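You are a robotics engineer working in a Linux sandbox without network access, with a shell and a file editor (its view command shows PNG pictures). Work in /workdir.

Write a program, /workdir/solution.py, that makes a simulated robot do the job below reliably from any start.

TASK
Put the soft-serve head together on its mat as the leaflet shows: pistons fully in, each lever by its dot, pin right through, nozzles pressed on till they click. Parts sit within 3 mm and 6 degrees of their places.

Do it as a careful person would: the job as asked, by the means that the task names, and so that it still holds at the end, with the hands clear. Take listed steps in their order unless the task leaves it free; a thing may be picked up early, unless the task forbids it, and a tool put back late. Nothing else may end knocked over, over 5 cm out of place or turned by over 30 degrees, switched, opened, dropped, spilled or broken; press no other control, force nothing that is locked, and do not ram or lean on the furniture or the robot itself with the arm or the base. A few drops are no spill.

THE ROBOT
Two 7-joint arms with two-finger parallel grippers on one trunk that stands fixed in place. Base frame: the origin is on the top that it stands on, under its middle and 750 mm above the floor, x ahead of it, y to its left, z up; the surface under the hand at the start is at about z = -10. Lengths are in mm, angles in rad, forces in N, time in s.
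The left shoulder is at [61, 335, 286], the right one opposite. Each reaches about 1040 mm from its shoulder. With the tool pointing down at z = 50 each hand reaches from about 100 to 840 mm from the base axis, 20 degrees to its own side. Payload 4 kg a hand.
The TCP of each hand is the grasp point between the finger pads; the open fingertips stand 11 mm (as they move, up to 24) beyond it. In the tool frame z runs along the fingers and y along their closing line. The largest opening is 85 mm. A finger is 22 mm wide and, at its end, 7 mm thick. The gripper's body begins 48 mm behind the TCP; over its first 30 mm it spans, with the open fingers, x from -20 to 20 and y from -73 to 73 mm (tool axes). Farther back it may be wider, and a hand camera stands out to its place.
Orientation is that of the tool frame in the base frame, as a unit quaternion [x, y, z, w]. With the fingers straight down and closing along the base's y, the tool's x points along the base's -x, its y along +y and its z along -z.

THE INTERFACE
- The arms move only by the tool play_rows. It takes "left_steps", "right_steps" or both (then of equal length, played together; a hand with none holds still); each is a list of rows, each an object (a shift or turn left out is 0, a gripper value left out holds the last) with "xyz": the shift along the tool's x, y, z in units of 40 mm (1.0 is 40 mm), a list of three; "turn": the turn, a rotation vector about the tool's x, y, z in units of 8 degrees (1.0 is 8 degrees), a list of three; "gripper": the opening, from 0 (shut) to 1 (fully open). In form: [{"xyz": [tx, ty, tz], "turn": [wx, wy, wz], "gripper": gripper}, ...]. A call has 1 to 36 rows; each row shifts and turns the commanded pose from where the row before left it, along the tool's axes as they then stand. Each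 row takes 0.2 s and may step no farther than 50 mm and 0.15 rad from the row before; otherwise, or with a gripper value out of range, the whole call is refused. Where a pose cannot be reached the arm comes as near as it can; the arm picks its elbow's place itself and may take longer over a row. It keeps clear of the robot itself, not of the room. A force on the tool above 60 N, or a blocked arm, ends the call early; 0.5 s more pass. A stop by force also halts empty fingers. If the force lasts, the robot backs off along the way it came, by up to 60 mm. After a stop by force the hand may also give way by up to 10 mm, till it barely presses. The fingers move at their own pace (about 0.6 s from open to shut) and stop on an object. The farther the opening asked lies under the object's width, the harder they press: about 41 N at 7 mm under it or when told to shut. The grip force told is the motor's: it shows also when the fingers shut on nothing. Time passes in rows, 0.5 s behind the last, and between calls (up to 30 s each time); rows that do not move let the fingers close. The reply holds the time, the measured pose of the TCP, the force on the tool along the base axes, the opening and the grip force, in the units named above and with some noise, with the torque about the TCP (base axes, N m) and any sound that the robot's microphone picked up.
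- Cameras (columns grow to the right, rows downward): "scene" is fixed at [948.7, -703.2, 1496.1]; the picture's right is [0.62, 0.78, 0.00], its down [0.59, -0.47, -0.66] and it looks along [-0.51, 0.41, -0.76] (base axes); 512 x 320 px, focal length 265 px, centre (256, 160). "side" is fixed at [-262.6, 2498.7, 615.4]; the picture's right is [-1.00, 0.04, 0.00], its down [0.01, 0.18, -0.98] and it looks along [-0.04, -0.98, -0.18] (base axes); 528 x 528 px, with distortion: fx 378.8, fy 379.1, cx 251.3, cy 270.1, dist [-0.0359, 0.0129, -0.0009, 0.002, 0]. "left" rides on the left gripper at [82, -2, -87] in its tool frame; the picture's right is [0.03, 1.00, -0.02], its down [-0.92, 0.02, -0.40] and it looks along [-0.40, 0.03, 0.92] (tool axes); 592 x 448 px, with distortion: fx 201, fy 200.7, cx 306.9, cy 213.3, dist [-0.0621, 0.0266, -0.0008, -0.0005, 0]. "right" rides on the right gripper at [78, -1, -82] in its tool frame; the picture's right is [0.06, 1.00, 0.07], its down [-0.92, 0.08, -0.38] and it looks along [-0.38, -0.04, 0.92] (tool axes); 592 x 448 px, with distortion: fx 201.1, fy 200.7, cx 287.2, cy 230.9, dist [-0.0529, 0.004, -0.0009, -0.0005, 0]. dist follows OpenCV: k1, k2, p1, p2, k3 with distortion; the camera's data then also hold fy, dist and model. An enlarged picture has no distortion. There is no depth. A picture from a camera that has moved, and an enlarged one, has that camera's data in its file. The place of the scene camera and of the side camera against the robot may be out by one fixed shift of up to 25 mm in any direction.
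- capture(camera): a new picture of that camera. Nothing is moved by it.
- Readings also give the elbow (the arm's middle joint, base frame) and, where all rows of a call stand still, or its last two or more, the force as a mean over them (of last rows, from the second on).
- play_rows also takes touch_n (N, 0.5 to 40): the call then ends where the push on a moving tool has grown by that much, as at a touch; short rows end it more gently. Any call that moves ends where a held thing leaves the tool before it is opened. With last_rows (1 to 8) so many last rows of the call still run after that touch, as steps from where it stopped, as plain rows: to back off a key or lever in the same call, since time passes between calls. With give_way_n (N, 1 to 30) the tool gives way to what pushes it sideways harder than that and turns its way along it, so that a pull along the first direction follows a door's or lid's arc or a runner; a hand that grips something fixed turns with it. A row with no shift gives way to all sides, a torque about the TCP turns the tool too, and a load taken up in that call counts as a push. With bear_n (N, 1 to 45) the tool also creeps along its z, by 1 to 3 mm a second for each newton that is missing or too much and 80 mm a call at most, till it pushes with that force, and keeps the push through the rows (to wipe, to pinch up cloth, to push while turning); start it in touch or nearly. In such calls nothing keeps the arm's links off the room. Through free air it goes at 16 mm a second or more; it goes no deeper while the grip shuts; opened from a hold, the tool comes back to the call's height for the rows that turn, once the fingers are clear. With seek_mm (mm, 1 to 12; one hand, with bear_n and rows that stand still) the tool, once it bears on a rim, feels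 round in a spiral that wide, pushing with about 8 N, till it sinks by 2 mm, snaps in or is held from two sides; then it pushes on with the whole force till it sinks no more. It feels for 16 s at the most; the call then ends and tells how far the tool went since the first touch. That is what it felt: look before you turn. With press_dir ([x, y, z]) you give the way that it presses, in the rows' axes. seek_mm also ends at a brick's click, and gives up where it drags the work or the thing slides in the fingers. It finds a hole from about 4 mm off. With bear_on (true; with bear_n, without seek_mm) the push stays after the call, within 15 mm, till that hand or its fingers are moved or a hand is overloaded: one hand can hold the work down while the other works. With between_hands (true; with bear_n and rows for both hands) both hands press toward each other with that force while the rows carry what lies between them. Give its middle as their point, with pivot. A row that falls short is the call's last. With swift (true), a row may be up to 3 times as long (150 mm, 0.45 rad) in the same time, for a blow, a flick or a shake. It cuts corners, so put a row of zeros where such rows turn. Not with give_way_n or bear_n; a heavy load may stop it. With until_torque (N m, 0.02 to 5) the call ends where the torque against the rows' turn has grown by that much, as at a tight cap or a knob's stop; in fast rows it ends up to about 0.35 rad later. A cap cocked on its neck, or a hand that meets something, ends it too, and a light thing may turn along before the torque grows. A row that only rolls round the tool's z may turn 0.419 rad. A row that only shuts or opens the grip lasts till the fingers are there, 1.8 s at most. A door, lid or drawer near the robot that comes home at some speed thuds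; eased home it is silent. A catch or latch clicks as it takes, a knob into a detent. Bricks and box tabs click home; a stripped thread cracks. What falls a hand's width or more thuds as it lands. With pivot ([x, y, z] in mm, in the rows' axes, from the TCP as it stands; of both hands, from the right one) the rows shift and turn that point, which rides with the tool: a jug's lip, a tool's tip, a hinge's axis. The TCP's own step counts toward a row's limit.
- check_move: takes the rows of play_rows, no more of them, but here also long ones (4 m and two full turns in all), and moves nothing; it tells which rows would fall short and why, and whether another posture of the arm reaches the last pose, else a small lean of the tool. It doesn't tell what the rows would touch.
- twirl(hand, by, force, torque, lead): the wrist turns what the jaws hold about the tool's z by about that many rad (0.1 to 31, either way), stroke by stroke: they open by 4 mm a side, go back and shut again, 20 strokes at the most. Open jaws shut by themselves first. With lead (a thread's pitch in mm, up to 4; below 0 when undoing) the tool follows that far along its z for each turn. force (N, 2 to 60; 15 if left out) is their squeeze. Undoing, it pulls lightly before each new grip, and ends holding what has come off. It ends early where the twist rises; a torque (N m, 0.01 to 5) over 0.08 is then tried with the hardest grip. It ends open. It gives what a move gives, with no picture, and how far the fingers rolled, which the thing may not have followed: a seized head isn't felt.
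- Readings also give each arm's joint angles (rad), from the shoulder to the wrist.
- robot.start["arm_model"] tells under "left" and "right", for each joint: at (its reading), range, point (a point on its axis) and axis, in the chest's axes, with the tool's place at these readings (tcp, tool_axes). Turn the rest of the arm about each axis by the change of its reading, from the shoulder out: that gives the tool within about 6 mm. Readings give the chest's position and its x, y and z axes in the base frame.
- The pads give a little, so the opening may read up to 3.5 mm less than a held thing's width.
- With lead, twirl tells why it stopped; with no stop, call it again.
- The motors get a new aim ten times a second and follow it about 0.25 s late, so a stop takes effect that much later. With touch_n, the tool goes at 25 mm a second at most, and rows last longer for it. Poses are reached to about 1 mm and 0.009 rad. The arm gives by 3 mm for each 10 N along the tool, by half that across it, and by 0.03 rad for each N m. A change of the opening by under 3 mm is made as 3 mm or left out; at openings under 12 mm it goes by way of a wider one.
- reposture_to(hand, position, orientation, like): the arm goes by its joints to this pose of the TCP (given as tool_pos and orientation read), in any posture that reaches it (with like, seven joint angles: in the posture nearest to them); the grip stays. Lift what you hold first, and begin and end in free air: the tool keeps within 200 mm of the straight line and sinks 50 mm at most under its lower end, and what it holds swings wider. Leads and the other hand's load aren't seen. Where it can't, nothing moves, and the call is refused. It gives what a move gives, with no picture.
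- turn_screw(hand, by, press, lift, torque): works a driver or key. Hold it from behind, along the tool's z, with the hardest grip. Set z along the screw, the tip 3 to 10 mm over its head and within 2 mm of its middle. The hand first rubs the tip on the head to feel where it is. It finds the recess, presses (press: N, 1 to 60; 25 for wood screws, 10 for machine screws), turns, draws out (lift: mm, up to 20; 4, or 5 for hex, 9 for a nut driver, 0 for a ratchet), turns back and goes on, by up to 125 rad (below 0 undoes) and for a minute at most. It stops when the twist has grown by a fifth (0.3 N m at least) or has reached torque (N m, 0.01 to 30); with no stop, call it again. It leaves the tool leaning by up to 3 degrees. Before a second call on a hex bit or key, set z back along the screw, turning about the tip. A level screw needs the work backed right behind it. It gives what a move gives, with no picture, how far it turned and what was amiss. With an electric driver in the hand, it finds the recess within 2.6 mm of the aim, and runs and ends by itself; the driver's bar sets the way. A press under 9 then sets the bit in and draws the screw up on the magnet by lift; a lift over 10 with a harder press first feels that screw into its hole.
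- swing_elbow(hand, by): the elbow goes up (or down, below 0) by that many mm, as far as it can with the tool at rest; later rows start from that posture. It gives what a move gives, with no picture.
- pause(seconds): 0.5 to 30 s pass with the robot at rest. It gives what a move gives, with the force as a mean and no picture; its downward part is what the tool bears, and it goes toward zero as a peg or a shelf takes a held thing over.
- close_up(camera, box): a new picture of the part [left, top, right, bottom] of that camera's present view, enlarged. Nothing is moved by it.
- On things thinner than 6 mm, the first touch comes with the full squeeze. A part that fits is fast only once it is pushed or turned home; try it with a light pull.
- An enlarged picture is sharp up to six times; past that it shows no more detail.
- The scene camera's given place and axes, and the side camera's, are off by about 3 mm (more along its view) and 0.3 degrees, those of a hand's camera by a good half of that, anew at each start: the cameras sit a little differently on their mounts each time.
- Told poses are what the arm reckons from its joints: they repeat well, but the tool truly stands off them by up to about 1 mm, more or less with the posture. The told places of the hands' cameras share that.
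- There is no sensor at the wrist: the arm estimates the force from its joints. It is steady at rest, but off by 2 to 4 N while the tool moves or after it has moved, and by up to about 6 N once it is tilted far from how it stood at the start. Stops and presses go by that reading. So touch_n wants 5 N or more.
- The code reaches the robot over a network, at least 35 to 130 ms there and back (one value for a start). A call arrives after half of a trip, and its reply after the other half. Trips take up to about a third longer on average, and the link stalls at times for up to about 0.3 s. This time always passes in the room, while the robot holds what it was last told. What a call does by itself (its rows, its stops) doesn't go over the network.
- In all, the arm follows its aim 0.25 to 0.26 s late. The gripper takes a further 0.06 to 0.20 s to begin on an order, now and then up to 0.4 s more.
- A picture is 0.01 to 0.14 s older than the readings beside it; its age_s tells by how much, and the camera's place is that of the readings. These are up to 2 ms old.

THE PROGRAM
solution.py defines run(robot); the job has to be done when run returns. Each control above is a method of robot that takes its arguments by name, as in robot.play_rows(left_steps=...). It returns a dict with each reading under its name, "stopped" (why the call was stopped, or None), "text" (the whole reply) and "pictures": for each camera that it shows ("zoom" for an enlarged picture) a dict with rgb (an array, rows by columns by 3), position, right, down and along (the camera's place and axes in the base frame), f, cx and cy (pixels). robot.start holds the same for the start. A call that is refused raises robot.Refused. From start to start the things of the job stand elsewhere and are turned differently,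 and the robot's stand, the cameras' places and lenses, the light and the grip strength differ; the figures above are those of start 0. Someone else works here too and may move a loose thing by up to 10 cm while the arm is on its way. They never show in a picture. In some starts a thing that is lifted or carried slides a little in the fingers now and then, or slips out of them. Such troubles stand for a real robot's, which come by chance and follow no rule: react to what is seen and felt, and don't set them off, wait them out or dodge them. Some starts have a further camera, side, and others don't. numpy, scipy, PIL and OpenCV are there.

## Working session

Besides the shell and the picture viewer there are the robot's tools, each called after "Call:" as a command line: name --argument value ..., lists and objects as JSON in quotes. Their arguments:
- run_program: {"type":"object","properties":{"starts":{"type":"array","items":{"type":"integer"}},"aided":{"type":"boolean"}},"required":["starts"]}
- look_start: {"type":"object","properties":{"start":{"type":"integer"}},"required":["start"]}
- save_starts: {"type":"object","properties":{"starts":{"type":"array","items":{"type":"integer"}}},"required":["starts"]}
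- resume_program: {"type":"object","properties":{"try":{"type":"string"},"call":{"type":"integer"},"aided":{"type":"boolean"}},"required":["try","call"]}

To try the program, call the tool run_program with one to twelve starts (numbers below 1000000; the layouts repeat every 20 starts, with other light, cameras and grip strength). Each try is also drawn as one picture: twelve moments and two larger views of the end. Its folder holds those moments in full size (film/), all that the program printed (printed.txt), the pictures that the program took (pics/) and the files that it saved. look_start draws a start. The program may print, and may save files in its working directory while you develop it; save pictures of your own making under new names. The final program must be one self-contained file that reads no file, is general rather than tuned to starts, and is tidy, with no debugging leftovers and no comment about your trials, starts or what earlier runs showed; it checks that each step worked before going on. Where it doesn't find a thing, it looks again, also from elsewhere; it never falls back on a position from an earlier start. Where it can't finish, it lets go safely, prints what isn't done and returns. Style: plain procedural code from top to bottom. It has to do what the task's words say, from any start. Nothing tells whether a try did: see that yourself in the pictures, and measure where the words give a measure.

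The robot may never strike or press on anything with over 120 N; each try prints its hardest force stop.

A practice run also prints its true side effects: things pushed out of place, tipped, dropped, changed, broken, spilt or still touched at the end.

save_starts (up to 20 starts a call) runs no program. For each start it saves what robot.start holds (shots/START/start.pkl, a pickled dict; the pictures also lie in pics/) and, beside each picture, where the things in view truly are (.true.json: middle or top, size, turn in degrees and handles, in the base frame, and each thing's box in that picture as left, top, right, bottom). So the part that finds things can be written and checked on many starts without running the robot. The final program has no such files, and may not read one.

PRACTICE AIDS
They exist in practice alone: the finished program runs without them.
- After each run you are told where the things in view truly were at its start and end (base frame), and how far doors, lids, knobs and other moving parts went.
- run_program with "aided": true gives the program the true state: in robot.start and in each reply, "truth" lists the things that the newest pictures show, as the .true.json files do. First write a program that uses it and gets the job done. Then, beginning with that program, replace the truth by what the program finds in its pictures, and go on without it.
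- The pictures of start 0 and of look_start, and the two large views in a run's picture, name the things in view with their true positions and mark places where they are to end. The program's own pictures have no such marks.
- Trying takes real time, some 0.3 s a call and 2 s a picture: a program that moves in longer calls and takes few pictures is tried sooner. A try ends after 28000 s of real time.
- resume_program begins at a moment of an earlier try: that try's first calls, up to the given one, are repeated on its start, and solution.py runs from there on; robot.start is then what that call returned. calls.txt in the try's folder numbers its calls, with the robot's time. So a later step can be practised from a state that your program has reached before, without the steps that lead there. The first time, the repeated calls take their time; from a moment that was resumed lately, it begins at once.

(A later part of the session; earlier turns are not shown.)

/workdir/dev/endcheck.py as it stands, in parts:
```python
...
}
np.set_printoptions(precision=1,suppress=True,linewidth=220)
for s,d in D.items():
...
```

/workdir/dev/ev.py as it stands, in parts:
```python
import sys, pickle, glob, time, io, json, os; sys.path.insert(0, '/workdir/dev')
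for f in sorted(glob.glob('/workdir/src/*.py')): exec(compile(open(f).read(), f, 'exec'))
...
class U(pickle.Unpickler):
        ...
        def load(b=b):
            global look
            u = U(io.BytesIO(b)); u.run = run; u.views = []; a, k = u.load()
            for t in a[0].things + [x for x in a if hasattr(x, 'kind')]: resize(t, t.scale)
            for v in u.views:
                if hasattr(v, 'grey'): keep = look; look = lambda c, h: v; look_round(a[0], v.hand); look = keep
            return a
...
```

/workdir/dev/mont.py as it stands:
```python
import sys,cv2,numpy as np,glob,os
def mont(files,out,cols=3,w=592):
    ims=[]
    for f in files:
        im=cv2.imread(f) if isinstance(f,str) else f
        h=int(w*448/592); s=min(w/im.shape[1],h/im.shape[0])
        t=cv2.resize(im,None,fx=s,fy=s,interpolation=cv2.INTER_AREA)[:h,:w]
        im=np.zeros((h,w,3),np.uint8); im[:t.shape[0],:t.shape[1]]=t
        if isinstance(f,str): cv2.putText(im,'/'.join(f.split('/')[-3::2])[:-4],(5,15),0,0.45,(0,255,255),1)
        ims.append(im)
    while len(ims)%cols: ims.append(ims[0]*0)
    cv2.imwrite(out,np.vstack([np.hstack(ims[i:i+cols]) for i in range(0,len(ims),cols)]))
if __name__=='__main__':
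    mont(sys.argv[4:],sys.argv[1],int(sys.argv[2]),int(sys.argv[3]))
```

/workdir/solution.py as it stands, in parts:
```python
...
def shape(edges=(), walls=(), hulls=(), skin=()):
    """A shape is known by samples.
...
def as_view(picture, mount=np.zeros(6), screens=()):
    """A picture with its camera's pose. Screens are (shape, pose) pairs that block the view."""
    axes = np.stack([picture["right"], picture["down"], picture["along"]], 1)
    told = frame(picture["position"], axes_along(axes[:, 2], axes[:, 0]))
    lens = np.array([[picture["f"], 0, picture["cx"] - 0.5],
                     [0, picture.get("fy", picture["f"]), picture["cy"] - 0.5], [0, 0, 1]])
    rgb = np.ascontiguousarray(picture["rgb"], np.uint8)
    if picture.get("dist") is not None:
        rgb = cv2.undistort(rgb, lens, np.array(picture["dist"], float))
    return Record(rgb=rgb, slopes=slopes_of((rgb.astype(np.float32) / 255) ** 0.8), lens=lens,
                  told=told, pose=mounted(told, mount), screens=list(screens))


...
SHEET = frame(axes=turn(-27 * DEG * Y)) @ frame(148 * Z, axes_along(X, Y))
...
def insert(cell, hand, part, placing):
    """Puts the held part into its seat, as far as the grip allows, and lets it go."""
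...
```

```bash
cd /workdir && cat > dev/leaf5.py <<'E'
import sys,glob,json,cv2,numpy as np
sys.path.insert(0,'/workdir')
import solution as S
T={270:([364,-157,131],103),271:([370,-100,128],92),272:([283,-121,127],84),273:([377,-83,130],101),275:([233,137,129],77),276:([300,88,123],92),277:([346,101,130],77),278:([353,-172,127],88),279:([373,-111,124],89)}
for f in glob.glob('shots/14/**/*.true.json',recursive=True):
    j=json.load(open(f)); j=j if isinstance(j,list) else j.get('things',j)
    for t in j:
        if 'leaflet' in str(t): print(f,t)
T[274]=([270,5,122],120)
out=[]
for s,(m,a) in sorted(T.items()):
    a=np.radians(a-90);R=np.array([[np.cos(a),-np.sin(a),0],[np.sin(a),np.cos(a),0],[0,0,1]])@S.SHEET[:3,:3]
    c=np.array(m,float)+25*np.array([np.cos(a),np.sin(a),0])
    def proj(j,step):
        u,v=np.meshgrid(np.arange(-235,235,step),np.arange(170,-170,-step))
        P=c+u[...,None]*R[:,0]+v[...,None]*R[:,1]-j['position']
        z=P@j['along'];x=P@j['right']/z;y=P@j['down']/z
        r=x*x+y*y;d=j.get('dist',[0,0]);g=1+d[0]*r+d[1]*r*r
        X,Y=j['f']*x*g+j['cx'],j['f']*y*g+j['cy']
        X[(z<30)|(r>4)]=-9999
        return X,Y
    best=[]
    for f in glob.glob(f'runs/039_start{s}/pics/*.png'):
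        j=json.load(open(f[:-3]+'json'))
        if (np.array(j['position'])-c)@R[:,2]<50: continue
        im=cv2.imread(f);X,Y=proj(j,10)
        ok=(X>0)&(Y>0)&(X<im.shape[1])&(Y<im.shape[0])
        if ok.mean()<.5: continue
        w=cv2.remap(im,X.astype('f4'),Y.astype('f4'),1).min(2)[3:-3,3:-3]
        res=np.median(np.minimum(np.hypot(np.diff(X,axis=0),np.diff(Y,axis=0))[:,1:],np.hypot(np.diff(X,axis=1),np.diff(Y,axis=1))[1:])[ok[1:,1:]])
        best.append(((w>0.6*np.percentile(w,90)).mean()**4*min(res,12),f))
    f=max(best)[1];j=json.load(open(f[:-3]+'json'));X,Y=proj(j,.75)
    w=cv2.remap(cv2.imread(f),X.astype('f4'),Y.astype('f4'),cv2.INTER_CUBIC)
    cv2.putText(w,f[9:17]+f[22:],(5,15),0,.5,(0,255,255),1);out.append(w)
while len(out)%3: out.append(out[0]*0)
cv2.imwrite('v/a.jpg',np.vstack([np.hstack(out[i:i+3]) for i in range(0,len(out),3)]))
E
python dev/leaf5.py
```

```text
(no output)
```

View /workdir/v/a.jpg

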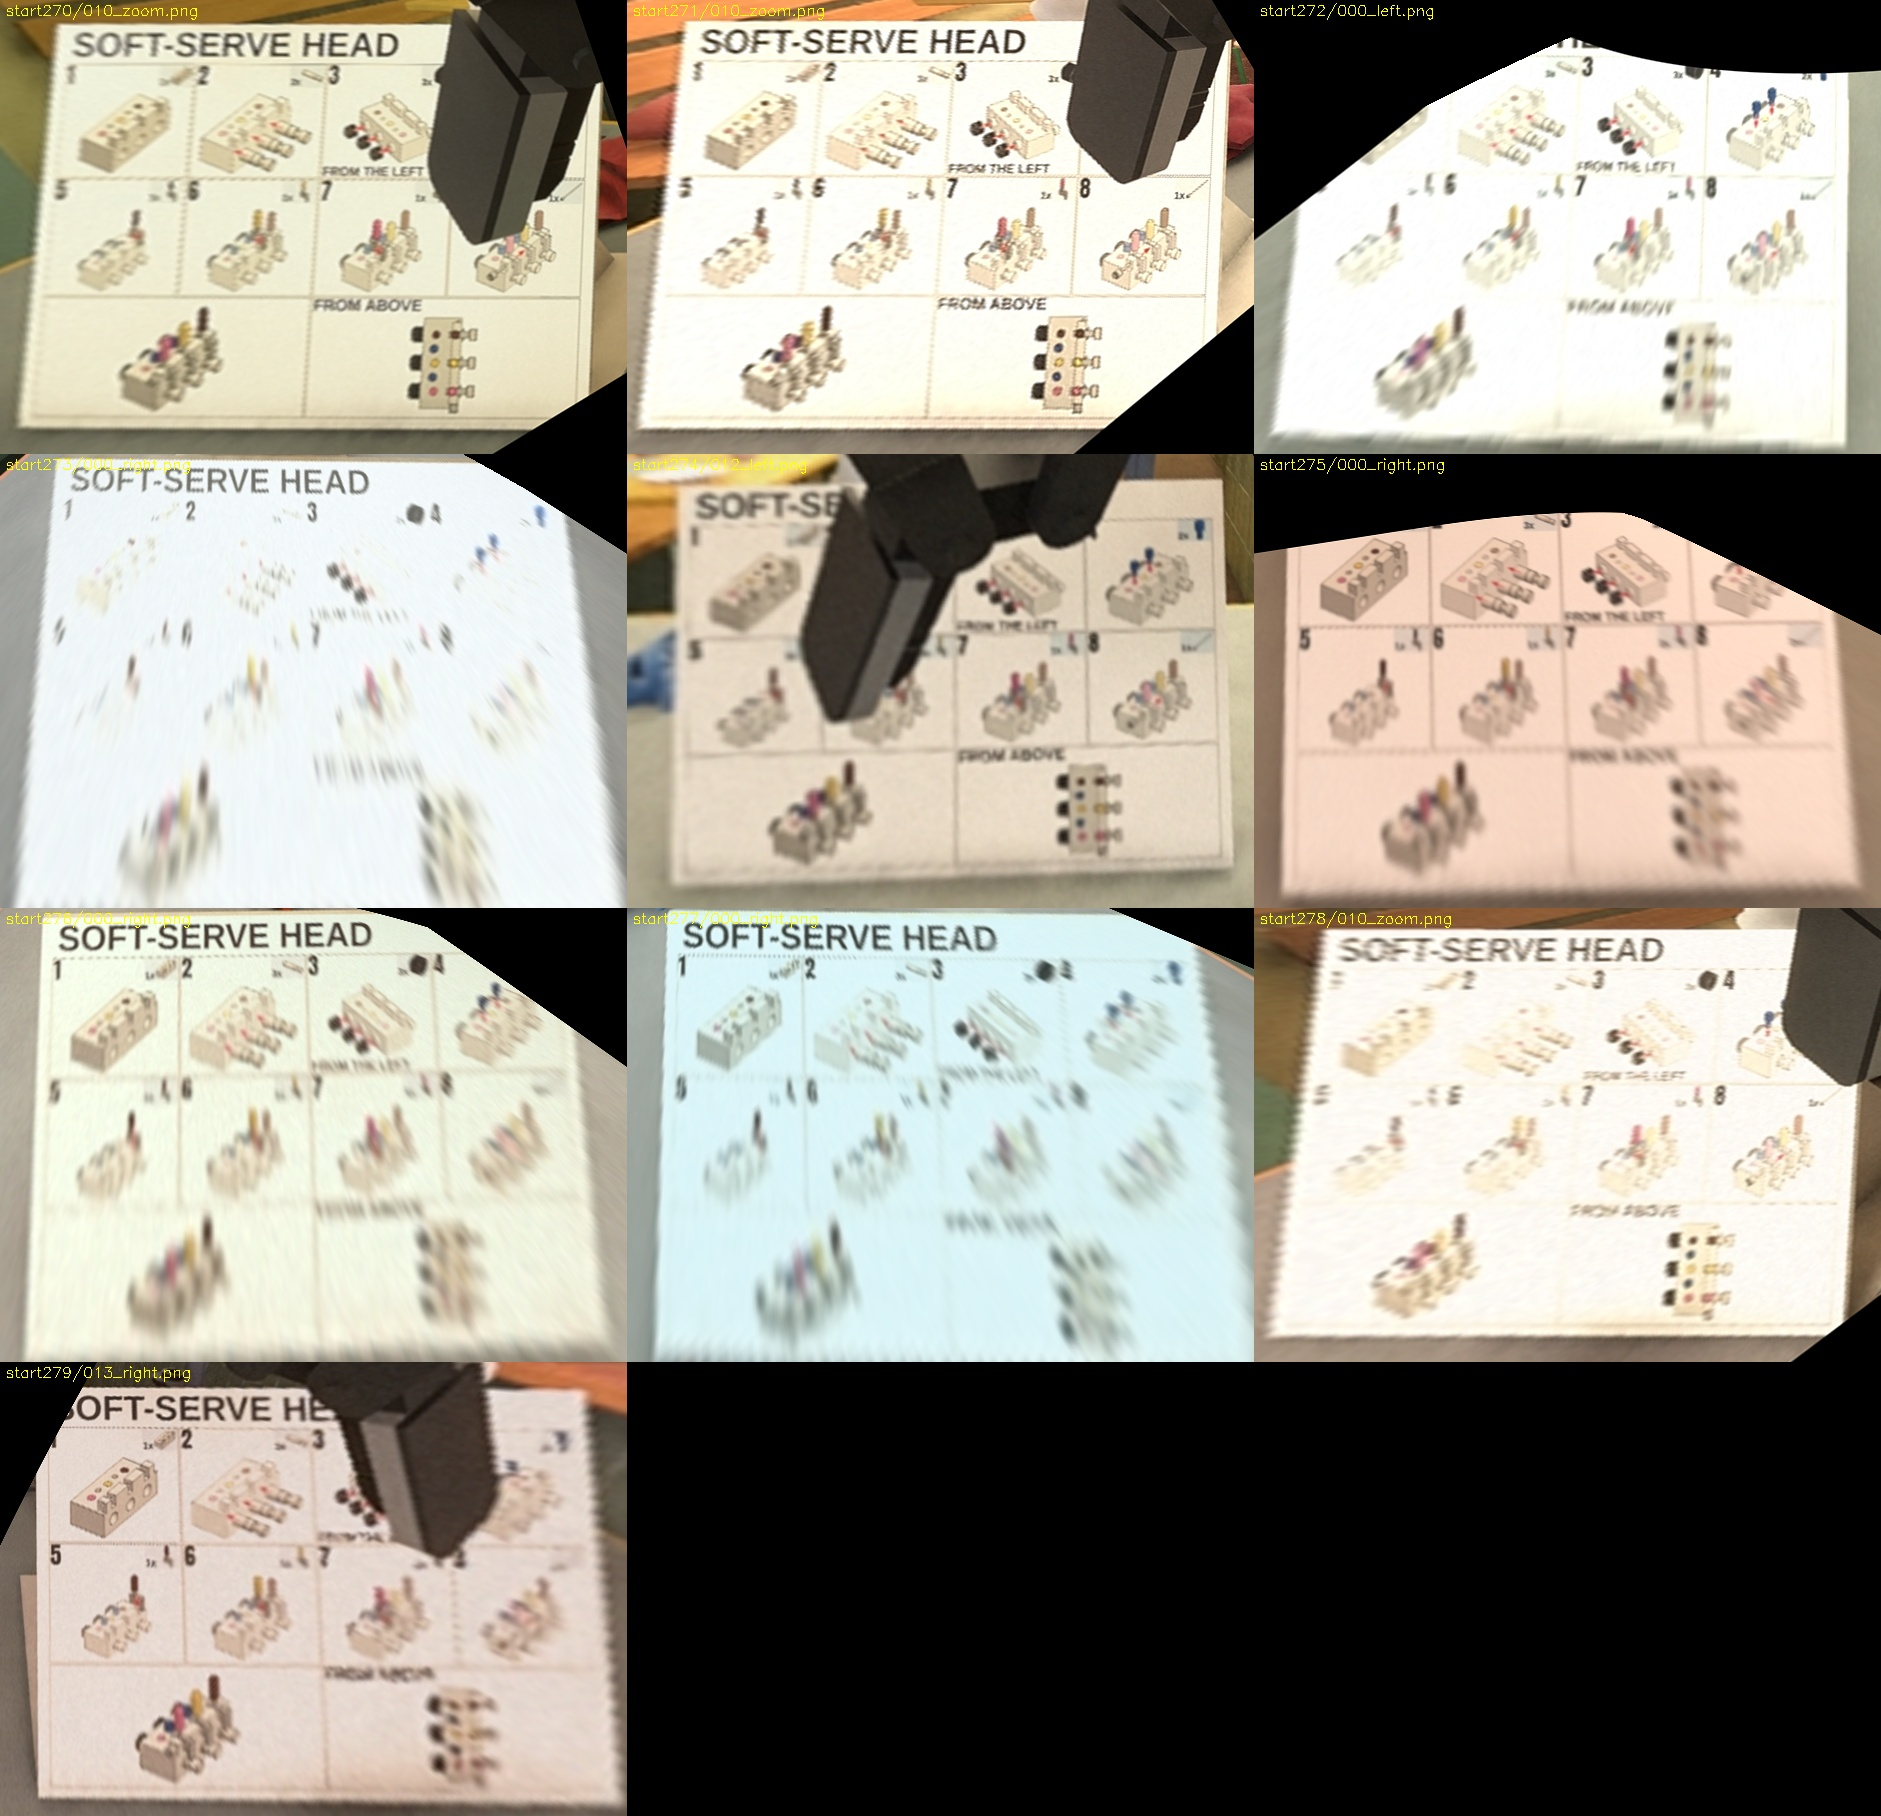

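Call:
run_program --starts '[280,281,282,283,284,285,286,287,288,289]'

```text
start 280: the program ran to its end; ended at 930 s after 530 calls; force stops 0; side effects: none; picture: runs/040_start280/film.png
truly, at the start (base frame, mm): piston middle [423.0, 436.0, 16.0], turned 57.0 degrees; piston middle [384.0, 376.0, 16.0], turned -123.0 degrees; piston middle [345.0, 316.0, 16.0], turned -123.0 degrees; pivot pin middle [297.0, 431.0, 16.0], turned -33.0 degrees; brown lever middle [562.0, -214.0, -2.0], turned -59.0 degrees; yellow lever middle [862.0, -59.0, -2.0], turned 151.0 degrees; pink lever middle [650.0, -102.0, 7.0], turned -165.0 degrees; air bleed stopper middle [771.0, 23.0, 17.0], turned -102.0 degrees; air bleed stopper middle [713.0, -128.0, 17.0], turned -39.0 degrees; star nozzle middle [703.0, 49.0, 18.0], turned 27.0 degrees; star nozzle middle [639.0, 17.0, 18.0], turned -25.0 degrees; star nozzle middle [575.0, -16.0, 18.0], turned -90.0 degrees; piston drying board middle [356.0, 394.0, 4.0], turned 147.0 degrees; blue napkin middle [275.0, -458.0, 7.0], its own corners [[397.0, -472.0, -9.0], [357.0, -387.0, -9.0], [183.0, -504.0, -9.0], [329.0, -508.0, 15.0]], 25% lying open; dispenser block middle [508.0, 138.0, 29.0], turned 34.0 degrees; rubber bar mat middle [496.0, 155.0, -7.0], turned 124.0 degrees
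truly, at the end (base frame, mm): piston middle [502.0, 146.0, 19.0], turned 34.0 degrees; piston middle [461.0, 118.0, 19.0], turned 34.0 degrees; piston middle [543.0, 174.0, 19.0], turned 34.0 degrees; pivot pin middle [501.0, 158.0, 52.0], turned -56.0 degrees; brown lever middle [454.0, 129.0, 70.0], turned 34.0 degrees; yellow lever middle [495.0, 157.0, 70.0], turned 34.0 degrees; pink lever middle [536.0, 185.0, 70.0], turned 34.0 degrees; air bleed stopper middle [540.0, 135.0, 40.0], turned -18.0 degrees; air bleed stopper middle [499.0, 107.0, 40.0], turned -21.0 degrees; star nozzle middle [496.0, 67.0, 19.0], turned -144.0 degrees; star nozzle middle [579.0, 123.0, 19.0], turned 33.0 degrees; star nozzle middle [537.0, 95.0, 19.0], turned 34.0 degrees; piston drying board middle [356.0, 394.0, 4.0], turned 147.0 degrees; blue napkin middle [275.0, -458.0, 7.0], its own corners [[397.0, -472.0, -9.0], [357.0, -387.0, -9.0], [183.0, -504.0, -9.0], [329.0, -508.0, 15.0]], 25% lying open; rubber bar mat middle [497.0, 154.0, -7.0], turned 124.0 degrees; dispenser block middle [515.0, 128.0, 29.0], turned 34.0 degrees
The head is put together.

start 281: the program ran to its end; ended at 846 s after 519 calls; force stops 0; side effects: none; picture: runs/040_start281/film.png
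truly, at the start (base frame, mm): piston middle [608.0, 169.0, 25.0], turned 161.0 degrees; piston middle [542.0, 191.0, 25.0], turned 161.0 degrees; piston middle [476.0, 213.0, 25.0], turned 161.0 degrees; pivot pin middle [573.0, 286.0, 25.0], turned -109.0 degrees; brown lever middle [449.0, -390.0, 14.0], turned -14.0 degrees; yellow lever middle [645.0, -477.0, 16.0], turned -118.0 degrees; pink lever middle [578.0, -493.0, 57.0], turned 147.0 degrees; air bleed stopper middle [471.0, -455.0, 25.0], turned 33.0 degrees; air bleed stopper middle [591.0, -421.0, 25.0], turned -22.0 degrees; star nozzle middle [652.0, -351.0, 26.0], turned -99.0 degrees; star nozzle middle [586.0, -340.0, 26.0], turned 167.0 degrees; star nozzle middle [513.0, -325.0, 26.0], turned 79.0 degrees; soft-serve head leaflet middle [267.0, -54.0, 132.0], turned 99.0 degrees; dispenser block middle [551.0, -119.0, 38.0], turned 1.0 degrees; piston drying board middle [552.0, 222.0, 13.0], turned 71.0 degrees; lever drying board middle [570.0, -399.0, 18.0], turned 77.0 degrees
truly, at the end (base frame, mm): piston middle [601.0, -101.0, 28.0], turned 1.0 degrees; piston middle [553.0, -102.0, 28.0], turned 1.0 degrees; piston middle [505.0, -103.0, 28.0], turned 1.0 degrees; pivot pin middle [558.0, -91.0, 61.0], turned -89.0 degrees; brown lever middle [504.0, -90.0, 78.0], turned 1.0 degrees; yellow lever middle [553.0, -89.0, 78.0], turned 0.0 degrees; pink lever middle [601.0, -88.0, 78.0], turned 1.0 degrees; air bleed stopper middle [529.0, -132.0, 49.0], turned -56.0 degrees; air bleed stopper middle [577.0, -131.0, 49.0], turned -37.0 degrees; star nozzle middle [505.0, -163.0, 29.0], turned 1.0 degrees; star nozzle middle [602.0, -162.0, 29.0], turned 2.0 degrees; star nozzle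 middle [554.0, -162.0, 29.0], turned 1.0 degrees; lever drying board middle [570.0, -399.0, 18.0], turned 77.0 degrees; piston drying board middle [552.0, 222.0, 13.0], turned 71.0 degrees; dispenser block middle [553.0, -123.0, 38.0], turned 1.0 degrees
truly, parts that move: brown cake box back wall turns from 90 (shut) to 0 (open) degrees: -0 at the start, -0 to -0 on the way, -0 at the end; brown cake box lid flap turns from 90 (shut) to 0 (open) degrees: 0 at the start, 0 to 0 on the way, 0 at the end
The head is put together.

start 282: the program ran to its end; ended at 842 s after 537 calls; force stops 0; side effects: none; picture: runs/040_start282/film.png
truly, at the start (base frame, mm): piston middle [757.0, 359.0, 27.0], turned -9.0 degrees; piston middle [677.0, 371.0, 27.0], turned -9.0 degrees; piston middle [598.0, 383.0, 27.0], turned -9.0 degrees; pivot pin middle [694.0, 485.0, 27.0], turned -99.0 degrees; brown lever middle [496.0, -116.0, 17.0], turned -165.0 degrees; yellow lever middle [581.0, -170.0, 29.0], turned -124.0 degrees; pink lever middle [604.0, -142.0, 62.0], turned -5.0 degrees; air bleed stopper middle [683.0, -243.0, 28.0], turned -42.0 degrees; air bleed stopper middle [587.0, -246.0, 28.0], turned -60.0 degrees; star nozzle middle [696.0, -73.0, 29.0], turned 71.0 degrees; star nozzle middle [616.0, -64.0, 29.0], turned -6.0 degrees; star nozzle middle [536.0, -55.0, 29.0], turned 76.0 degrees; soft-serve head leaflet middle [347.0, 276.0, 131.0], turned 76.0 degrees; lever drying board middle [605.0, -134.0, 20.0], turned 84.0 degrees; dispenser block middle [609.0, 128.0, 40.0], turned -7.0 degrees; rubber bar mat middle [612.0, 149.0, 1.0], turned 83.0 degrees
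truly, at the end (base frame, mm): piston middle [613.0, 152.0, 29.0], turned -7.0 degrees; piston middle [668.0, 144.0, 29.0], turned -8.0 degrees; piston middle [557.0, 159.0, 29.0], turned -8.0 degrees; pivot pin middle [621.0, 162.0, 67.0], turned -98.0 degrees; brown lever middle [559.0, 173.0, 87.0], turned -8.0 degrees; yellow lever middle [615.0, 166.0, 87.0], turned -8.0 degrees; pink lever middle [670.0, 158.0, 87.0], turned -8.0 degrees; air bleed stopper middle [635.0, 114.0, 53.0], turned -47.0 degrees; air bleed stopper middle [581.0, 121.0, 53.0], turned -43.0 degrees; star nozzle middle [548.0, 90.0, 30.0], turned -8.0 degrees; star nozzle middle [603.0, 83.0, 30.0], turned -8.0 degrees; star nozzle middle [659.0, 75.0, 30.0], turned -7.0 degrees; piston drying board middle [684.0, 408.0, 14.0], turned 81.0 degrees; soft-serve head leaflet middle [347.0, 276.0, 131.0], turned 76.0 degrees; dispenser block middle [609.0, 127.0, 40.0], turned -8.0 degrees; rubber bar mat middle [612.0, 149.0, 1.0], turned 83.0 degrees
The head is put together.

start 283: the program ran to its end; ended at 925 s after 623 calls; force stops 0; side effects: none; picture: runs/040_start283/film.png
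truly, at the start (base frame, mm): piston middle [705.0, 426.0, 22.0], turned 155.0 degrees; piston middle [635.0, 459.0, 22.0], turned 155.0 degrees; piston middle [566.0, 491.0, 22.0], turned 155.0 degrees; pivot pin middle [680.0, 559.0, 22.0], turned -115.0 degrees; brown lever middle [492.0, -128.0, 13.0], turned 53.0 degrees; yellow lever middle [695.0, -218.0, 10.0], turned 29.0 degrees; pink lever middle [620.0, -91.0, 55.0], turned -13.0 degrees; air bleed stopper middle [745.0, -196.0, 12.0], turned -76.0 degrees; air bleed stopper middle [480.0, -200.0, 12.0], turned -67.0 degrees; star nozzle middle [708.0, -33.0, 24.0], turned -89.0 degrees; star nozzle middle [633.0, -17.0, 24.0], turned -13.0 degrees; star nozzle middle [559.0, 0.0, 24.0], turned -73.0 degrees; soft-serve head leaflet middle [312.0, 195.0, 127.0], turned 84.0 degrees; piston drying board middle [650.0, 491.0, 9.0], turned 65.0 degrees; dispenser block middle [591.0, 168.0, 35.0], turned -3.0 degrees; rubber bar mat middle [592.0, 188.0, -2.0], turned 87.0 degrees
truly, at the end (base frame, mm): piston middle [642.0, 176.0, 24.0], turned -6.0 degrees; piston middle [588.0, 181.0, 24.0], turned -5.0 degrees; piston middle [536.0, 186.0, 24.0], turned -5.0 degrees; pivot pin middle [596.0, 191.0, 60.0], turned -96.0 degrees; brown lever middle [537.0, 200.0, 79.0], turned -4.0 degrees; yellow lever middle [590.0, 195.0, 79.0], turned -5.0 degrees; pink lever middle [643.0, 189.0, 79.0], turned -5.0 degrees; air bleed stopper middle [613.0, 146.0, 47.0], turned 9.0 degrees; air bleed stopper middle [559.0, 151.0, 47.0], turned -40.0 degrees; star nozzle middle [529.0, 120.0, 25.0], turned -6.0 degrees; star nozzle middle [635.0, 110.0, 25.0], turned -6.0 degrees; star nozzle middle [582.0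, 114.0, 24.0], turned -7.0 degrees; piston drying board middle [650.0, 491.0, 9.0], turned 65.0 degrees; rubber bar mat middle [592.0, 188.0, -2.0], turned 87.0 degrees; soft-serve head leaflet middle [312.0, 195.0, 127.0], turned 84.0 degrees; dispenser block middle [586.0, 157.0, 35.0], turned -5.0 degrees
The head is put together.

start 284: the program ran to its end; ended at 883 s after 532 calls; force stops 0; side effects: none; picture: runs/040_start284/film.png
truly, at the start (base frame, mm): piston middle [786.0, 341.0, 20.0], turned 175.0 degrees; piston middle [710.0, 359.0, 20.0], turned -7.0 degrees; piston middle [635.0, 368.0, 20.0], turned 173.0 degrees; pivot pin middle [722.0, 469.0, 20.0], turned -97.0 degrees; brown lever middle [525.0, -198.0, 10.0], turned -47.0 degrees; yellow lever middle [679.0, -238.0, 10.0], turned 87.0 degrees; pink lever middle [588.0, -169.0, 21.0], turned -34.0 degrees; air bleed stopper middle [561.0, -232.0, 22.0], turned 38.0 degrees; air bleed stopper middle [502.0, -104.0, 20.0], turned -179.0 degrees; star nozzle middle [715.0, -106.0, 21.0], turned 78.0 degrees; star nozzle middle [636.0, -94.0, 21.0], turned -21.0 degrees; star nozzle middle [561.0, -74.0, 21.0], turned -20.0 degrees; soft-serve head leaflet middle [331.0, 141.0, 125.0], turned 76.0 degrees; dispenser block middle [604.0, 105.0, 33.0], turned -10.0 degrees; lever drying board middle [621.0, -160.0, 13.0], turned 75.0 degrees; rubber bar mat middle [608.0, 127.0, -5.0], turned 80.0 degrees
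truly, at the end (base frame, mm): piston middle [610.0, 129.0, 22.0], turned -11.0 degrees; piston middle [558.0, 139.0, 22.0], turned -11.0 degrees; piston middle [663.0, 119.0, 22.0], turned -11.0 degrees; pivot pin middle [619.0, 139.0, 58.0], turned -101.0 degrees; brown lever middle [561.0, 152.0, 77.0], turned -10.0 degrees; yellow lever middle [613.0, 143.0, 77.0], turned -12.0 degrees; pink lever middle [665.0, 132.0, 77.0], turned -11.0 degrees; air bleed stopper middle [578.0, 102.0, 45.0], turned 117.0 degrees; air bleed stopper middle [631.0, 91.0, 45.0], turned 40.0 degrees; star nozzle middle [545.0, 74.0, 23.0], turned -11.0 degrees; star nozzle middle [650.0, 53.0, 23.0], turned -12.0 degrees; star nozzle middle [598.0, 64.0, 23.0], turned -11.0 degrees; piston drying board middle [715.0, 395.0, 7.0], turned 83.0 degrees; lever drying board middle [621.0, -159.0, 13.0], turned 75.0 degrees; soft-serve head leaflet middle [331.0, 141.0, 125.0], turned 76.0 degrees
truly, parts that move: brown cake box lid flap turns from 90 (shut) to 0 (open) degrees: 0 at the start, 0 to 0 on the way, 0 at the end; brown cake box lid turns from 90 (shut) to 0 (open) degrees: 0 at the start, 0 to 0 on the way, 0 at the end
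The head is put together.

start 285: the program ran to its end; ended at 964 s after 568 calls; force stops 0; side effects: none; picture: runs/040_start285/film.png
truly, at the start (base frame, mm): piston middle [609.0, 226.0, 24.0], turned 165.0 degrees; piston middle [535.0, 246.0, 24.0], turned -15.0 degrees; piston middle [464.0, 265.0, 24.0], turned 165.0 degrees; pivot pin middle [563.0, 350.0, 24.0], turned -105.0 degrees; brown lever middle [544.0, -288.0, 26.0], turned 124.0 degrees; yellow lever middle [736.0, -395.0, 5.0], turned -48.0 degrees; pink lever middle [601.0, -299.0, 15.0], turned -151.0 degrees; air bleed stopper middle [540.0, -416.0, 25.0], turned 160.0 degrees; air bleed stopper middle [766.0, -256.0, 15.0], turned -73.0 degrees; star nozzle middle [682.0, -205.0, 26.0], turned -79.0 degrees; star nozzle middle [609.0, -222.0, 26.0], turned -62.0 degrees; star nozzle middle [536.0, -239.0, 26.0], turned -43.0 degrees; soft-serve head leaflet middle [303.0, -109.0, 130.0], turned 110.0 degrees; dispenser block middle [566.0, -40.0, 37.0], turned 9.0 degrees; piston drying board middle [545.0, 279.0, 12.0], turned 75.0 degrees; rubber bar mat middle [562.0, -18.0, 0.0], turned 99.0 degrees
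truly, at the end (base frame, mm): piston middle [565.0, -19.0, 27.0], turned 11.0 degrees; piston middle [514.0, -29.0, 27.0], turned 11.0 degrees; piston middle [616.0, -9.0, 27.0], turned 10.0 degrees; pivot pin middle [569.0, -7.0, 62.0], turned -79.0 degrees; brown lever middle [511.0, -16.0, 80.0], turned 11.0 degrees; yellow lever middle [562.0, -6.0, 80.0], turned 11.0 degrees; pink lever middle [613.0, 4.0, 80.0], turned 12.0 degrees; air bleed stopper middle [545.0, -56.0, 49.0], turned 159.0 degrees; air bleed stopper middle [597.0, -45.0, 49.0], turned -109.0 degrees; star nozzle middle [577.0, -83.0, 27.0], turned 12.0 degrees; star nozzle middle [526.0, -92.0, 27.0], turned 11.0 degrees; star nozzle middle [628.0, -73.0, 27.0], turned 9.0 degrees; piston drying board middle [546.0, 279.0, 12.0], turned 75.0 degrees; lever drying board middle [626.0, -286.0, 17.0], turned 103.0 degrees
the yellow lever didn't come between the fingers
the yellow lever didn't come between the fingers
The head is put together.

start 286: the program ran to its end; ended at 858 s after 530 calls; force stops 0; side effects: none; picture: runs/040_start286/film.png
truly, at the start (base frame, mm): piston middle [618.0, 229.0, 22.0], turned 176.0 degrees; piston middle [548.0, 233.0, 22.0], turned 176.0 degrees; piston middle [478.0, 238.0, 22.0], turned 176.0 degrees; pivot pin middle [553.0, 333.0, 22.0], turned -94.0 degrees; brown lever middle [567.0, -395.0, 13.0], turned -90.0 degrees; yellow lever middle [772.0, -310.0, 4.0], turned -2.0 degrees; pink lever middle [628.0, -329.0, 52.0], turned 6.0 degrees; air bleed stopper middle [524.0, -427.0, 22.0], turned 26.0 degrees; air bleed stopper middle [722.0, -421.0, 13.0], turned -156.0 degrees; star nozzle middle [690.0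, -253.0, 23.0], turned -163.0 degrees; star nozzle middle [619.0, -260.0, 23.0], turned -51.0 degrees; star nozzle middle [549.0, -267.0, 23.0], turned -98.0 degrees; soft-serve head leaflet middle [289.0, -34.0, 129.0], turned 98.0 degrees; lever drying board middle [628.0, -321.0, 15.0], turned 96.0 degrees; dispenser block middle [570.0, -64.0, 35.0], turned 6.0 degrees; piston drying board middle [550.0, 266.0, 10.0], turned 86.0 degrees
truly, at the end (base frame, mm): piston middle [617.0, -38.0, 25.0], turned 7.0 degrees; piston middle [521.0, -49.0, 25.0], turned 7.0 degrees; piston middle [569.0, -44.0, 25.0], turned 7.0 degrees; pivot pin middle [573.0, -33.0, 58.0], turned -84.0 degrees; brown lever middle [519.0, -37.0, 75.0], turned 6.0 degrees; yellow lever middle [567.0, -31.0, 75.0], turned 6.0 degrees; pink lever middle [615.0, -25.0, 75.0], turned 7.0 degrees; air bleed stopper middle [596.0, -70.0, 46.0], turned -118.0 degrees; air bleed stopper middle [549.0, -76.0, 46.0], turned -133.0 degrees; star nozzle middle [624.0, -98.0, 25.0], turned 6.0 degrees; star nozzle middle [528.0, -109.0, 25.0], turned 7.0 degrees; star nozzle middle [576.0, -103.0, 25.0], turned 7.0 degrees; piston drying board middle [550.0, 267.0, 10.0], turned 86.0 degrees; lever drying board middle [627.0, -322.0, 15.0], turned 96.0 degrees
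truly, parts that move: brown cake box back wall turns from 90 (shut) to 0 (open) degrees: -0 at the start, -0 to -0 on the way, -0 at the end
The head is put together.

start 287: the program ran to its end; ended at 1149 s after 739 calls; force stops 0; side effects: none; picture: runs/040_start287/film.png
truly, at the start (base frame, mm): piston middle [620.0, 31.0, 25.0], turned -9.0 degrees; piston middle [546.0, 43.0, 25.0], turned -9.0 degrees; piston middle [472.0, 55.0, 25.0], turned -9.0 degrees; pivot pin middle [563.0, 148.0, 25.0], turned 81.0 degrees; brown lever middle [351.0, -507.0, 13.0], turned 77.0 degrees; yellow lever middle [598.0, -557.0, 22.0], turned -125.0 degrees; pink lever middle [542.0, -522.0, 27.0], turned 26.0 degrees; air bleed stopper middle [640.0, -530.0, 16.0], turned 179.0 degrees; air bleed stopper middle [437.0, -548.0, 16.0], turned -36.0 degrees; star nozzle middle [594.0, -406.0, 27.0], turned -20.0 degrees; star nozzle middle [524.0, -379.0, 27.0], turned -103.0 degrees; star nozzle middle [453.0, -353.0, 27.0], turned -87.0 degrees; lever drying board middle [504.0, -442.0, 18.0], turned 70.0 degrees; piston drying board middle [552.0, 77.0, 13.0], turned 81.0 degrees; dispenser block middle [500.0, -180.0, 39.0], turned -6.0 degrees; soft-serve head leaflet middle [240.0, -63.0, 131.0], turned 74.0 degrees
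truly, at the end (base frame, mm): piston middle [559.0, -161.0, 28.0], turned -7.0 degrees; piston middle [507.0, -155.0, 28.0], turned -7.0 degrees; piston middle [456.0, -149.0, 28.0], turned -7.0 degrees; pivot pin middle [515.0, -145.0, 63.0], turned -97.0 degrees; brown lever middle [458.0, -135.0, 82.0], turned -7.0 degrees; yellow lever middle [509.0, -141.0, 82.0], turned -7.0 degrees; pink lever middle [561.0, -147.0, 82.0], turned -7.0 degrees; air bleed stopper middle [530.0, -190.0, 50.0], turned -152.0 degrees; air bleed stopper middle [478.0, -185.0, 50.0], turned -149.0 degrees; star nozzle middle [552.0, -226.0, 29.0], turned -7.0 degrees; star nozzle middle [448.0, -214.0, 29.0], turned -6.0 degrees; star nozzle middle [500.0, -220.0, 29.0], turned -7.0 degrees; lever drying board middle [504.0, -442.0, 18.0], turned 70.0 degrees; piston drying board middle [552.0, 77.0, 13.0], turned 81.0 degrees; dispenser block middle [505.0, -178.0, 39.0], turned -7.0 degrees; rubber bar mat middle [503.0, -160.0, 2.0], turned 84.0 degrees
The head is put together.

start 288: the program ran to its end; ended at 899 s after 554 calls; force stops 0; side effects: none; picture: runs/040_start288/film.png
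truly, at the start (base frame, mm): piston middle [495.0, 268.0, 23.0], turned 14.0 degrees; piston middle [425.0, 250.0, 23.0], turned -166.0 degrees; piston middle [354.0, 232.0, 23.0], turned -166.0 degrees; pivot pin middle [398.0, 352.0, 23.0], turned -76.0 degrees; brown lever middle [460.0, -366.0, 14.0], turned 100.0 degrees; yellow lever middle [700.0, -312.0, 11.0], turned -124.0 degrees; pink lever middle [612.0, -368.0, 57.0], turned -155.0 degrees; air bleed stopper middle [530.0, -357.0, 24.0], turned 167.0 degrees; air bleed stopper middle [692.0, -376.0, 14.0], turned 148.0 degrees; star nozzle middle [602.0, -208.0, 25.0], turned 21.0 degrees; star nozzle middle [533.0, -235.0, 25.0], turned 21.0 degrees; star nozzle middle [465.0, -262.0, 25.0], turned 21.0 degrees; dispenser block middle [482.0, -49.0, 36.0], turned 10.0 degrees; rubber bar mat middle [478.0, -28.0, 0.0], turned 100.0 degrees; piston drying board middle [416.0, 283.0, 11.0], turned 104.0 degrees; soft-serve head leaflet middle [197.0, -31.0, 130.0], turned 105.0 degrees
truly, at the end (base frame, mm): piston middle [478.0, -29.0, 26.0], turned 10.0 degrees; piston middle [528.0, -20.0, 26.0], turned 10.0 degrees; piston middle [428.0, -37.0, 26.0], turned 10.0 degrees; pivot pin middle [483.0, -17.0, 60.0], turned -80.0 degrees; brown lever middle [426.0, -24.0, 79.0], turned 11.0 degrees; yellow lever middle [476.0, -15.0, 79.0], turned 11.0 degrees; pink lever middle [527.0, -6.0, 79.0], turned 10.0 degrees; air bleed stopper middle [459.0, -63.0, 48.0], turned 162.0 degrees; air bleed stopper middle [509.0, -55.0, 48.0], turned -112.0 degrees; star nozzle middle [540.0, -82.0, 27.0], turned 10.0 degrees; star nozzle middle [489.0, -91.0, 27.0], turned 9.0 degrees; star nozzle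 middle [439.0, -99.0, 27.0], turned 10.0 degrees; piston drying board middle [416.0, 283.0, 11.0], turned 104.0 degrees; lever drying board middle [559.0, -293.0, 16.0], turned 111.0 degrees
truly, parts that move: brown cake box inner wall turns from 90 (shut) to 0 (open) degrees: 0 at the start, 0 to 0 on the way, 0 at the end
The head is put together.

start 289: the program ran to its end; ended at 995 s after 557 calls; force stops 0; side effects: none; picture: runs/040_start289/film.png
truly, at the start (base frame, mm): piston middle [652.0, 182.0, 22.0], turned 161.0 degrees; piston middle [579.0, 207.0, 22.0], turned 161.0 degrees; piston middle [506.0, 233.0, 22.0], turned 161.0 degrees; pivot pin middle [614.0, 312.0, 22.0], turned -109.0 degrees; brown lever middle [566.0, -396.0, 13.0], turned -154.0 degrees; yellow lever middle [710.0, -396.0, 24.0], turned -157.0 degrees; pink lever middle [619.0, -353.0, 20.0], turned 20.0 degrees; air bleed stopper middle [502.0, -429.0, 23.0], turned 160.0 degrees; air bleed stopper middle [652.0, -342.0, 13.0], turned -178.0 degrees; star nozzle middle [656.0, -288.0, 24.0], turned -117.0 degrees; star nozzle middle [579.0, -303.0, 24.0], turned 10.0 degrees; star nozzle middle [503.0, -317.0, 24.0], turned 2.0 degrees; soft-serve head leaflet middle [273.0, -110.0, 127.0], turned 97.0 degrees; dispenser block middle [553.0, -97.0, 36.0], turned 3.0 degrees; piston drying board middle [590.0, 241.0, 9.0], turned 71.0 degrees; rubber bar mat middle [552.0, -76.0, -3.0], turned 93.0 degrees
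truly, at the end (base frame, mm): piston middle [552.0, -74.0, 24.0], turned 1.0 degrees; piston middle [498.0, -76.0, 24.0], turned 2.0 degrees; piston middle [606.0, -73.0, 24.0], turned 1.0 degrees; pivot pin middle [558.0, -63.0, 61.0], turned -89.0 degrees; brown lever middle [497.0, -61.0, 80.0], turned 1.0 degrees; yellow lever middle [551.0, -61.0, 80.0], turned 1.0 degrees; pink lever middle [606.0, -59.0, 80.0], turned 1.0 degrees; air bleed stopper middle [526.0, -108.0, 47.0], turned 56.0 degrees; air bleed stopper middle [580.0, -108.0, 47.0], turned 122.0 degrees; star nozzle middle [553.0, -142.0, 25.0], turned 1.0 degrees; star nozzle middle [607.0, -141.0, 25.0], turned -1.0 degrees; star nozzle middle [500.0, -143.0, 25.0], turned 3.0 degrees; lever drying board middle [594.0, -369.0, 15.0], turned 100.0 degrees; piston drying board middle [590.0, 241.0, 9.0], turned 71.0 degrees
The head is put together.
```

```bash
cd /workdir && python - <<'E'
src=open('dev/endcheck.py').read()
new='''D={
280:dict(a=34,P=[[502,146,19],[461,118,19],[543,174,19]],pin=[501,158,52],L=[[454,129,70],[495,157,70],[536,185,70]],S=[[540,135,40],[499,107,40]],N=[[496,67,19],[579,123,19],[537,95,19]]),
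281:dict(a=1,P=[[601,-101,28],[553,-102,28],[505,-103,28]],pin=[558,-91,61],L=[[504,-90,78],[553,-89,78],[601,-88,78]],S=[[529,-132,49],[577,-131,49]],N=[[505,-163,29],[602,-162,29],[554,-162,29]]),
282:dict(a=-8,P=[[613,152,29],[668,144,29],[557,159,29]],pin=[621,162,67],L=[[559,173,87],[615,166,87],[670,158,87]],S=[[635,114,53],[581,121,53]],N=[[548,90,30],[603,83,30],[659,75,30]]),
283:dict(a=-5,P=[[642,176,24],[588,181,24],[536,186,24]],pin=[596,191,60],L=[[537,200,79],[590,195,79],[643,189,79]],S=[[613,146,47],[559,151,47]],N=[[529,120,25],[635,110,25],[582,114,24]]),
284:dict(a=-11,P=[[610,129,22],[558,139,22],[663,119,22]],pin=[619,139,58],L=[[561,152,77],[613,143,77],[665,132,77]],S=[[578,102,45],[631,91,45]],N=[[545,74,23],[650,53,23],[598,64,23]]),
285:dict(a=11,P=[[565,-19,27],[514,-29,27],[616,-9,27]],pin=[569,-7,62],L=[[511,-16,80],[562,-6,80],[613,4,80]],S=[[545,-56,49],[597,-45,49]],N=[[577,-83,27],[526,-92,27],[628,-73,27]]),
286:dict(a=7,P=[[617,-38,25],[521,-49,25],[569,-44,25]],pin=[573,-33,58],L=[[519,-37,75],[567,-31,75],[615,-25,75]],S=[[596,-70,46],[549,-76,46]],N=[[624,-98,25],[528,-109,25],[576,-103,25]]),
287:dict(a=-7,P=[[559,-161,28],[507,-155,28],[456,-149,28]],pin=[515,-145,63],L=[[458,-135,82],[509,-141,82],[561,-147,82]],S=[[530,-190,50],[478,-185,50]],N=[[552,-226,29],[448,-214,29],[500,-220,29]]),
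288:dict(a=10,P=[[478,-29,26],[528,-20,26],[428,-37,26]],pin=[483,-17,60],L=[[426,-24,79],[476,-15,79],[527,-6,79]],S=[[459,-63,48],[509,-55,48]],N=[[540,-82,27],[489,-91,27],[439,-99,27]]),
289:dict(a=1,P=[[552,-74,24],[498,-76,24],[606,-73,24]],pin=[558,-63,61],L=[[497,-61,80],[551,-61,80],[606,-59,80]],S=[[526,-108,47],[580,-108,47]],N=[[553,-142,25],[607,-141,25],[500,-143,25]]),
}
np.set_printoptions'''
exec(src.replace('np.set_printoptions',new))
E
F=""; for s in 280 281 282 283 284 285 286 287 288 289; do F="$F $(ls runs/040_start$s/pics/*_zoom.png | tail -1)"; done; python dev/mont.py v/a.jpg 4 450 $F; cmp solution.py runs/040_start289/solution.py && cmp solution.py runs/039_start270/solution.py && echo same file; grep -v "put together" runs/039*/printed.txt runs/040*/printed.txt
```

```text
280 k 0.95 piston y [32. 32. 32.] nozzle y [-32.8 -33.4 -32.8] stopper z [22. 22.] lever x [-51.9   0.1  52.1] y [45.6 45.6 45.6] z 53.4 pin [ 5.9 42.9 34.6]
281 k 0.92 piston y [31.9 31.9 31.9] nozzle y [-33.  -34.1 -33. ] stopper z [22.7 22.7] lever x [-52.1   1.   53. ] y [46. 46. 46.] z 54.2 pin [ 6.3 43.7 35.7]
282 k 1.08 piston y [31.8 32.4 31.8] nozzle y [-32.8 -32.4 -32.8] stopper z [22.3 22.3] lever x [-52.    0.4  52. ] y [45.  45.5 45. ] z 53.9 pin [ 6.4 42.6 35.3]
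283 k 1.02 piston y [31.9 31.8 31.9] nozzle y [-32.9 -32.9 -33.9] stopper z [22.5 22.5] lever x [-52.4  -0.4  51.7] y [45.6 45.6 44.6] z 53.7 pin [ 5.8 42.2 35.2]
284 k 1.03 piston y [32.2 32.1 32.2] nozzle y [-32.3 -33.3 -32.2] stopper z [22.4 22.4] lever x [-51.7  -0.3  51.4] y [45.1 46.  44.9] z 53.5 pin [ 6.1 43.3 35. ]
285 k 1.00 piston y [32.1 32.1 32.1] nozzle y [-33.1 -32.1 -33.1] stopper z [22. 22.] lever x [-52.3  -0.3  51.7] y [45.4 45.4 45.4] z 53.0 pin [ 6.4 43.1 35. ]
286 k 0.93 piston y [32.  31.4 32. ] nozzle y [-33.  -33.  -32.5] stopper z [22.6 22.6] lever x [-52.8  -0.7  51.3] y [45.  45.6 46.1] z 53.8 pin [ 5.4 42.7 35.5]
287 k 1.00 piston y [32.8 32.7 32.8] nozzle y [-32.8 -32.9 -32.8] stopper z [22.1 22.1] lever x [-51.9  -0.4  52.1] y [47.  46.9 47. ] z 54.2 pin [ 6.  43.6 35.1]
288 k 0.98 piston y [31.9 31.4 31.9] nozzle y [-32.9 -33.2 -32.7] stopper z [22.6 22.6] lever x [-52.6  -0.5  52.6] y [45.3 45.8 46.2] z 54.3 pin [ 6.2 42.6 34.9]
289 k 1.04 piston y [32.3 32.7 32.3] nozzle y [-32.7 -33.2 -32.3] stopper z [22.1 22.1] lever x [-52.6  -0.7  52.3] y [46.7 45.3 45.7] z 53.9 pin [ 6.  43.2 35.6]
same file
runs/039_start270/printed.txt:the nozzle slipped out of the fingers
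runs/039_start270/printed.txt:the pink lever slipped out of the fingers
runs/039_start272/printed.txt:the piston slipped out of the fingers
runs/039_start274/printed.txt:the nozzle is no longer where it lay
runs/039_start274/printed.txt:the yellow lever doesn't go in
runs/039_start275/printed.txt:the piston slipped out of the fingers
runs/039_start278/printed.txt:the brown lever slipped out of the fingers
runs/040_start285/printed.txt:the yellow lever didn't come between the fingers
runs/040_start285/printed.txt:the yellow lever didn't come between the fingers
```

View /workdir/v/a.jpg

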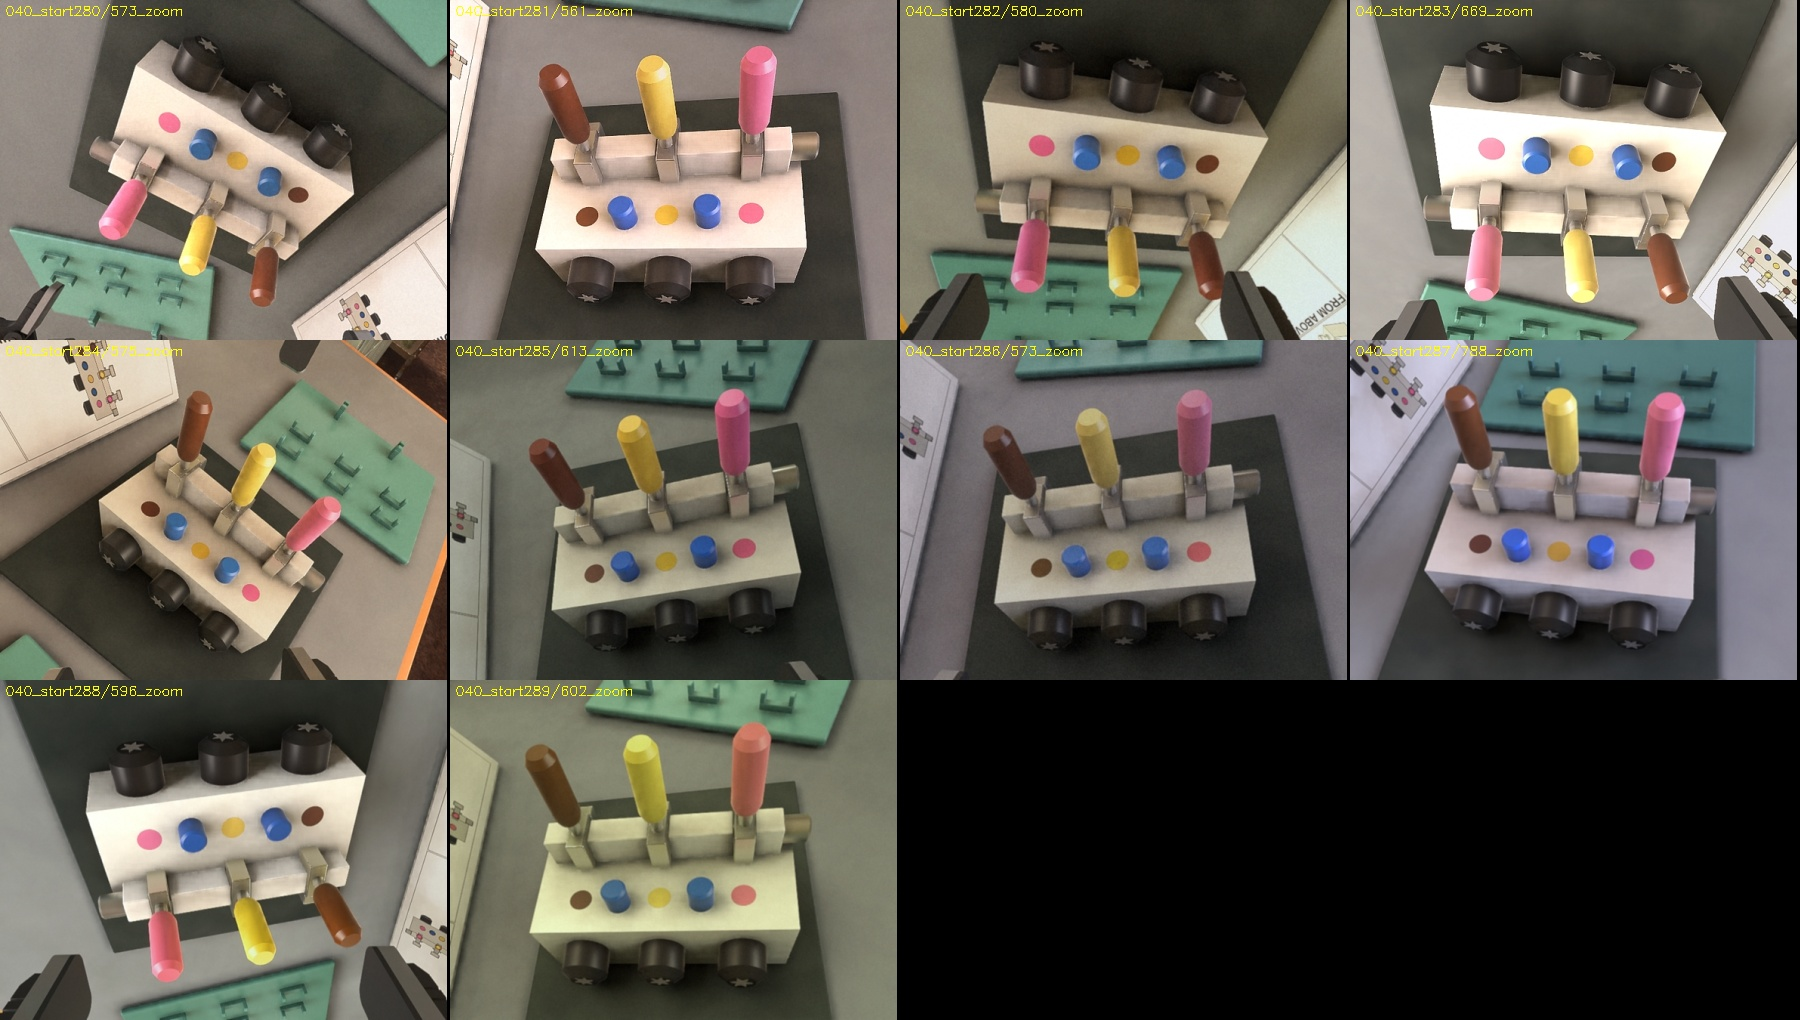

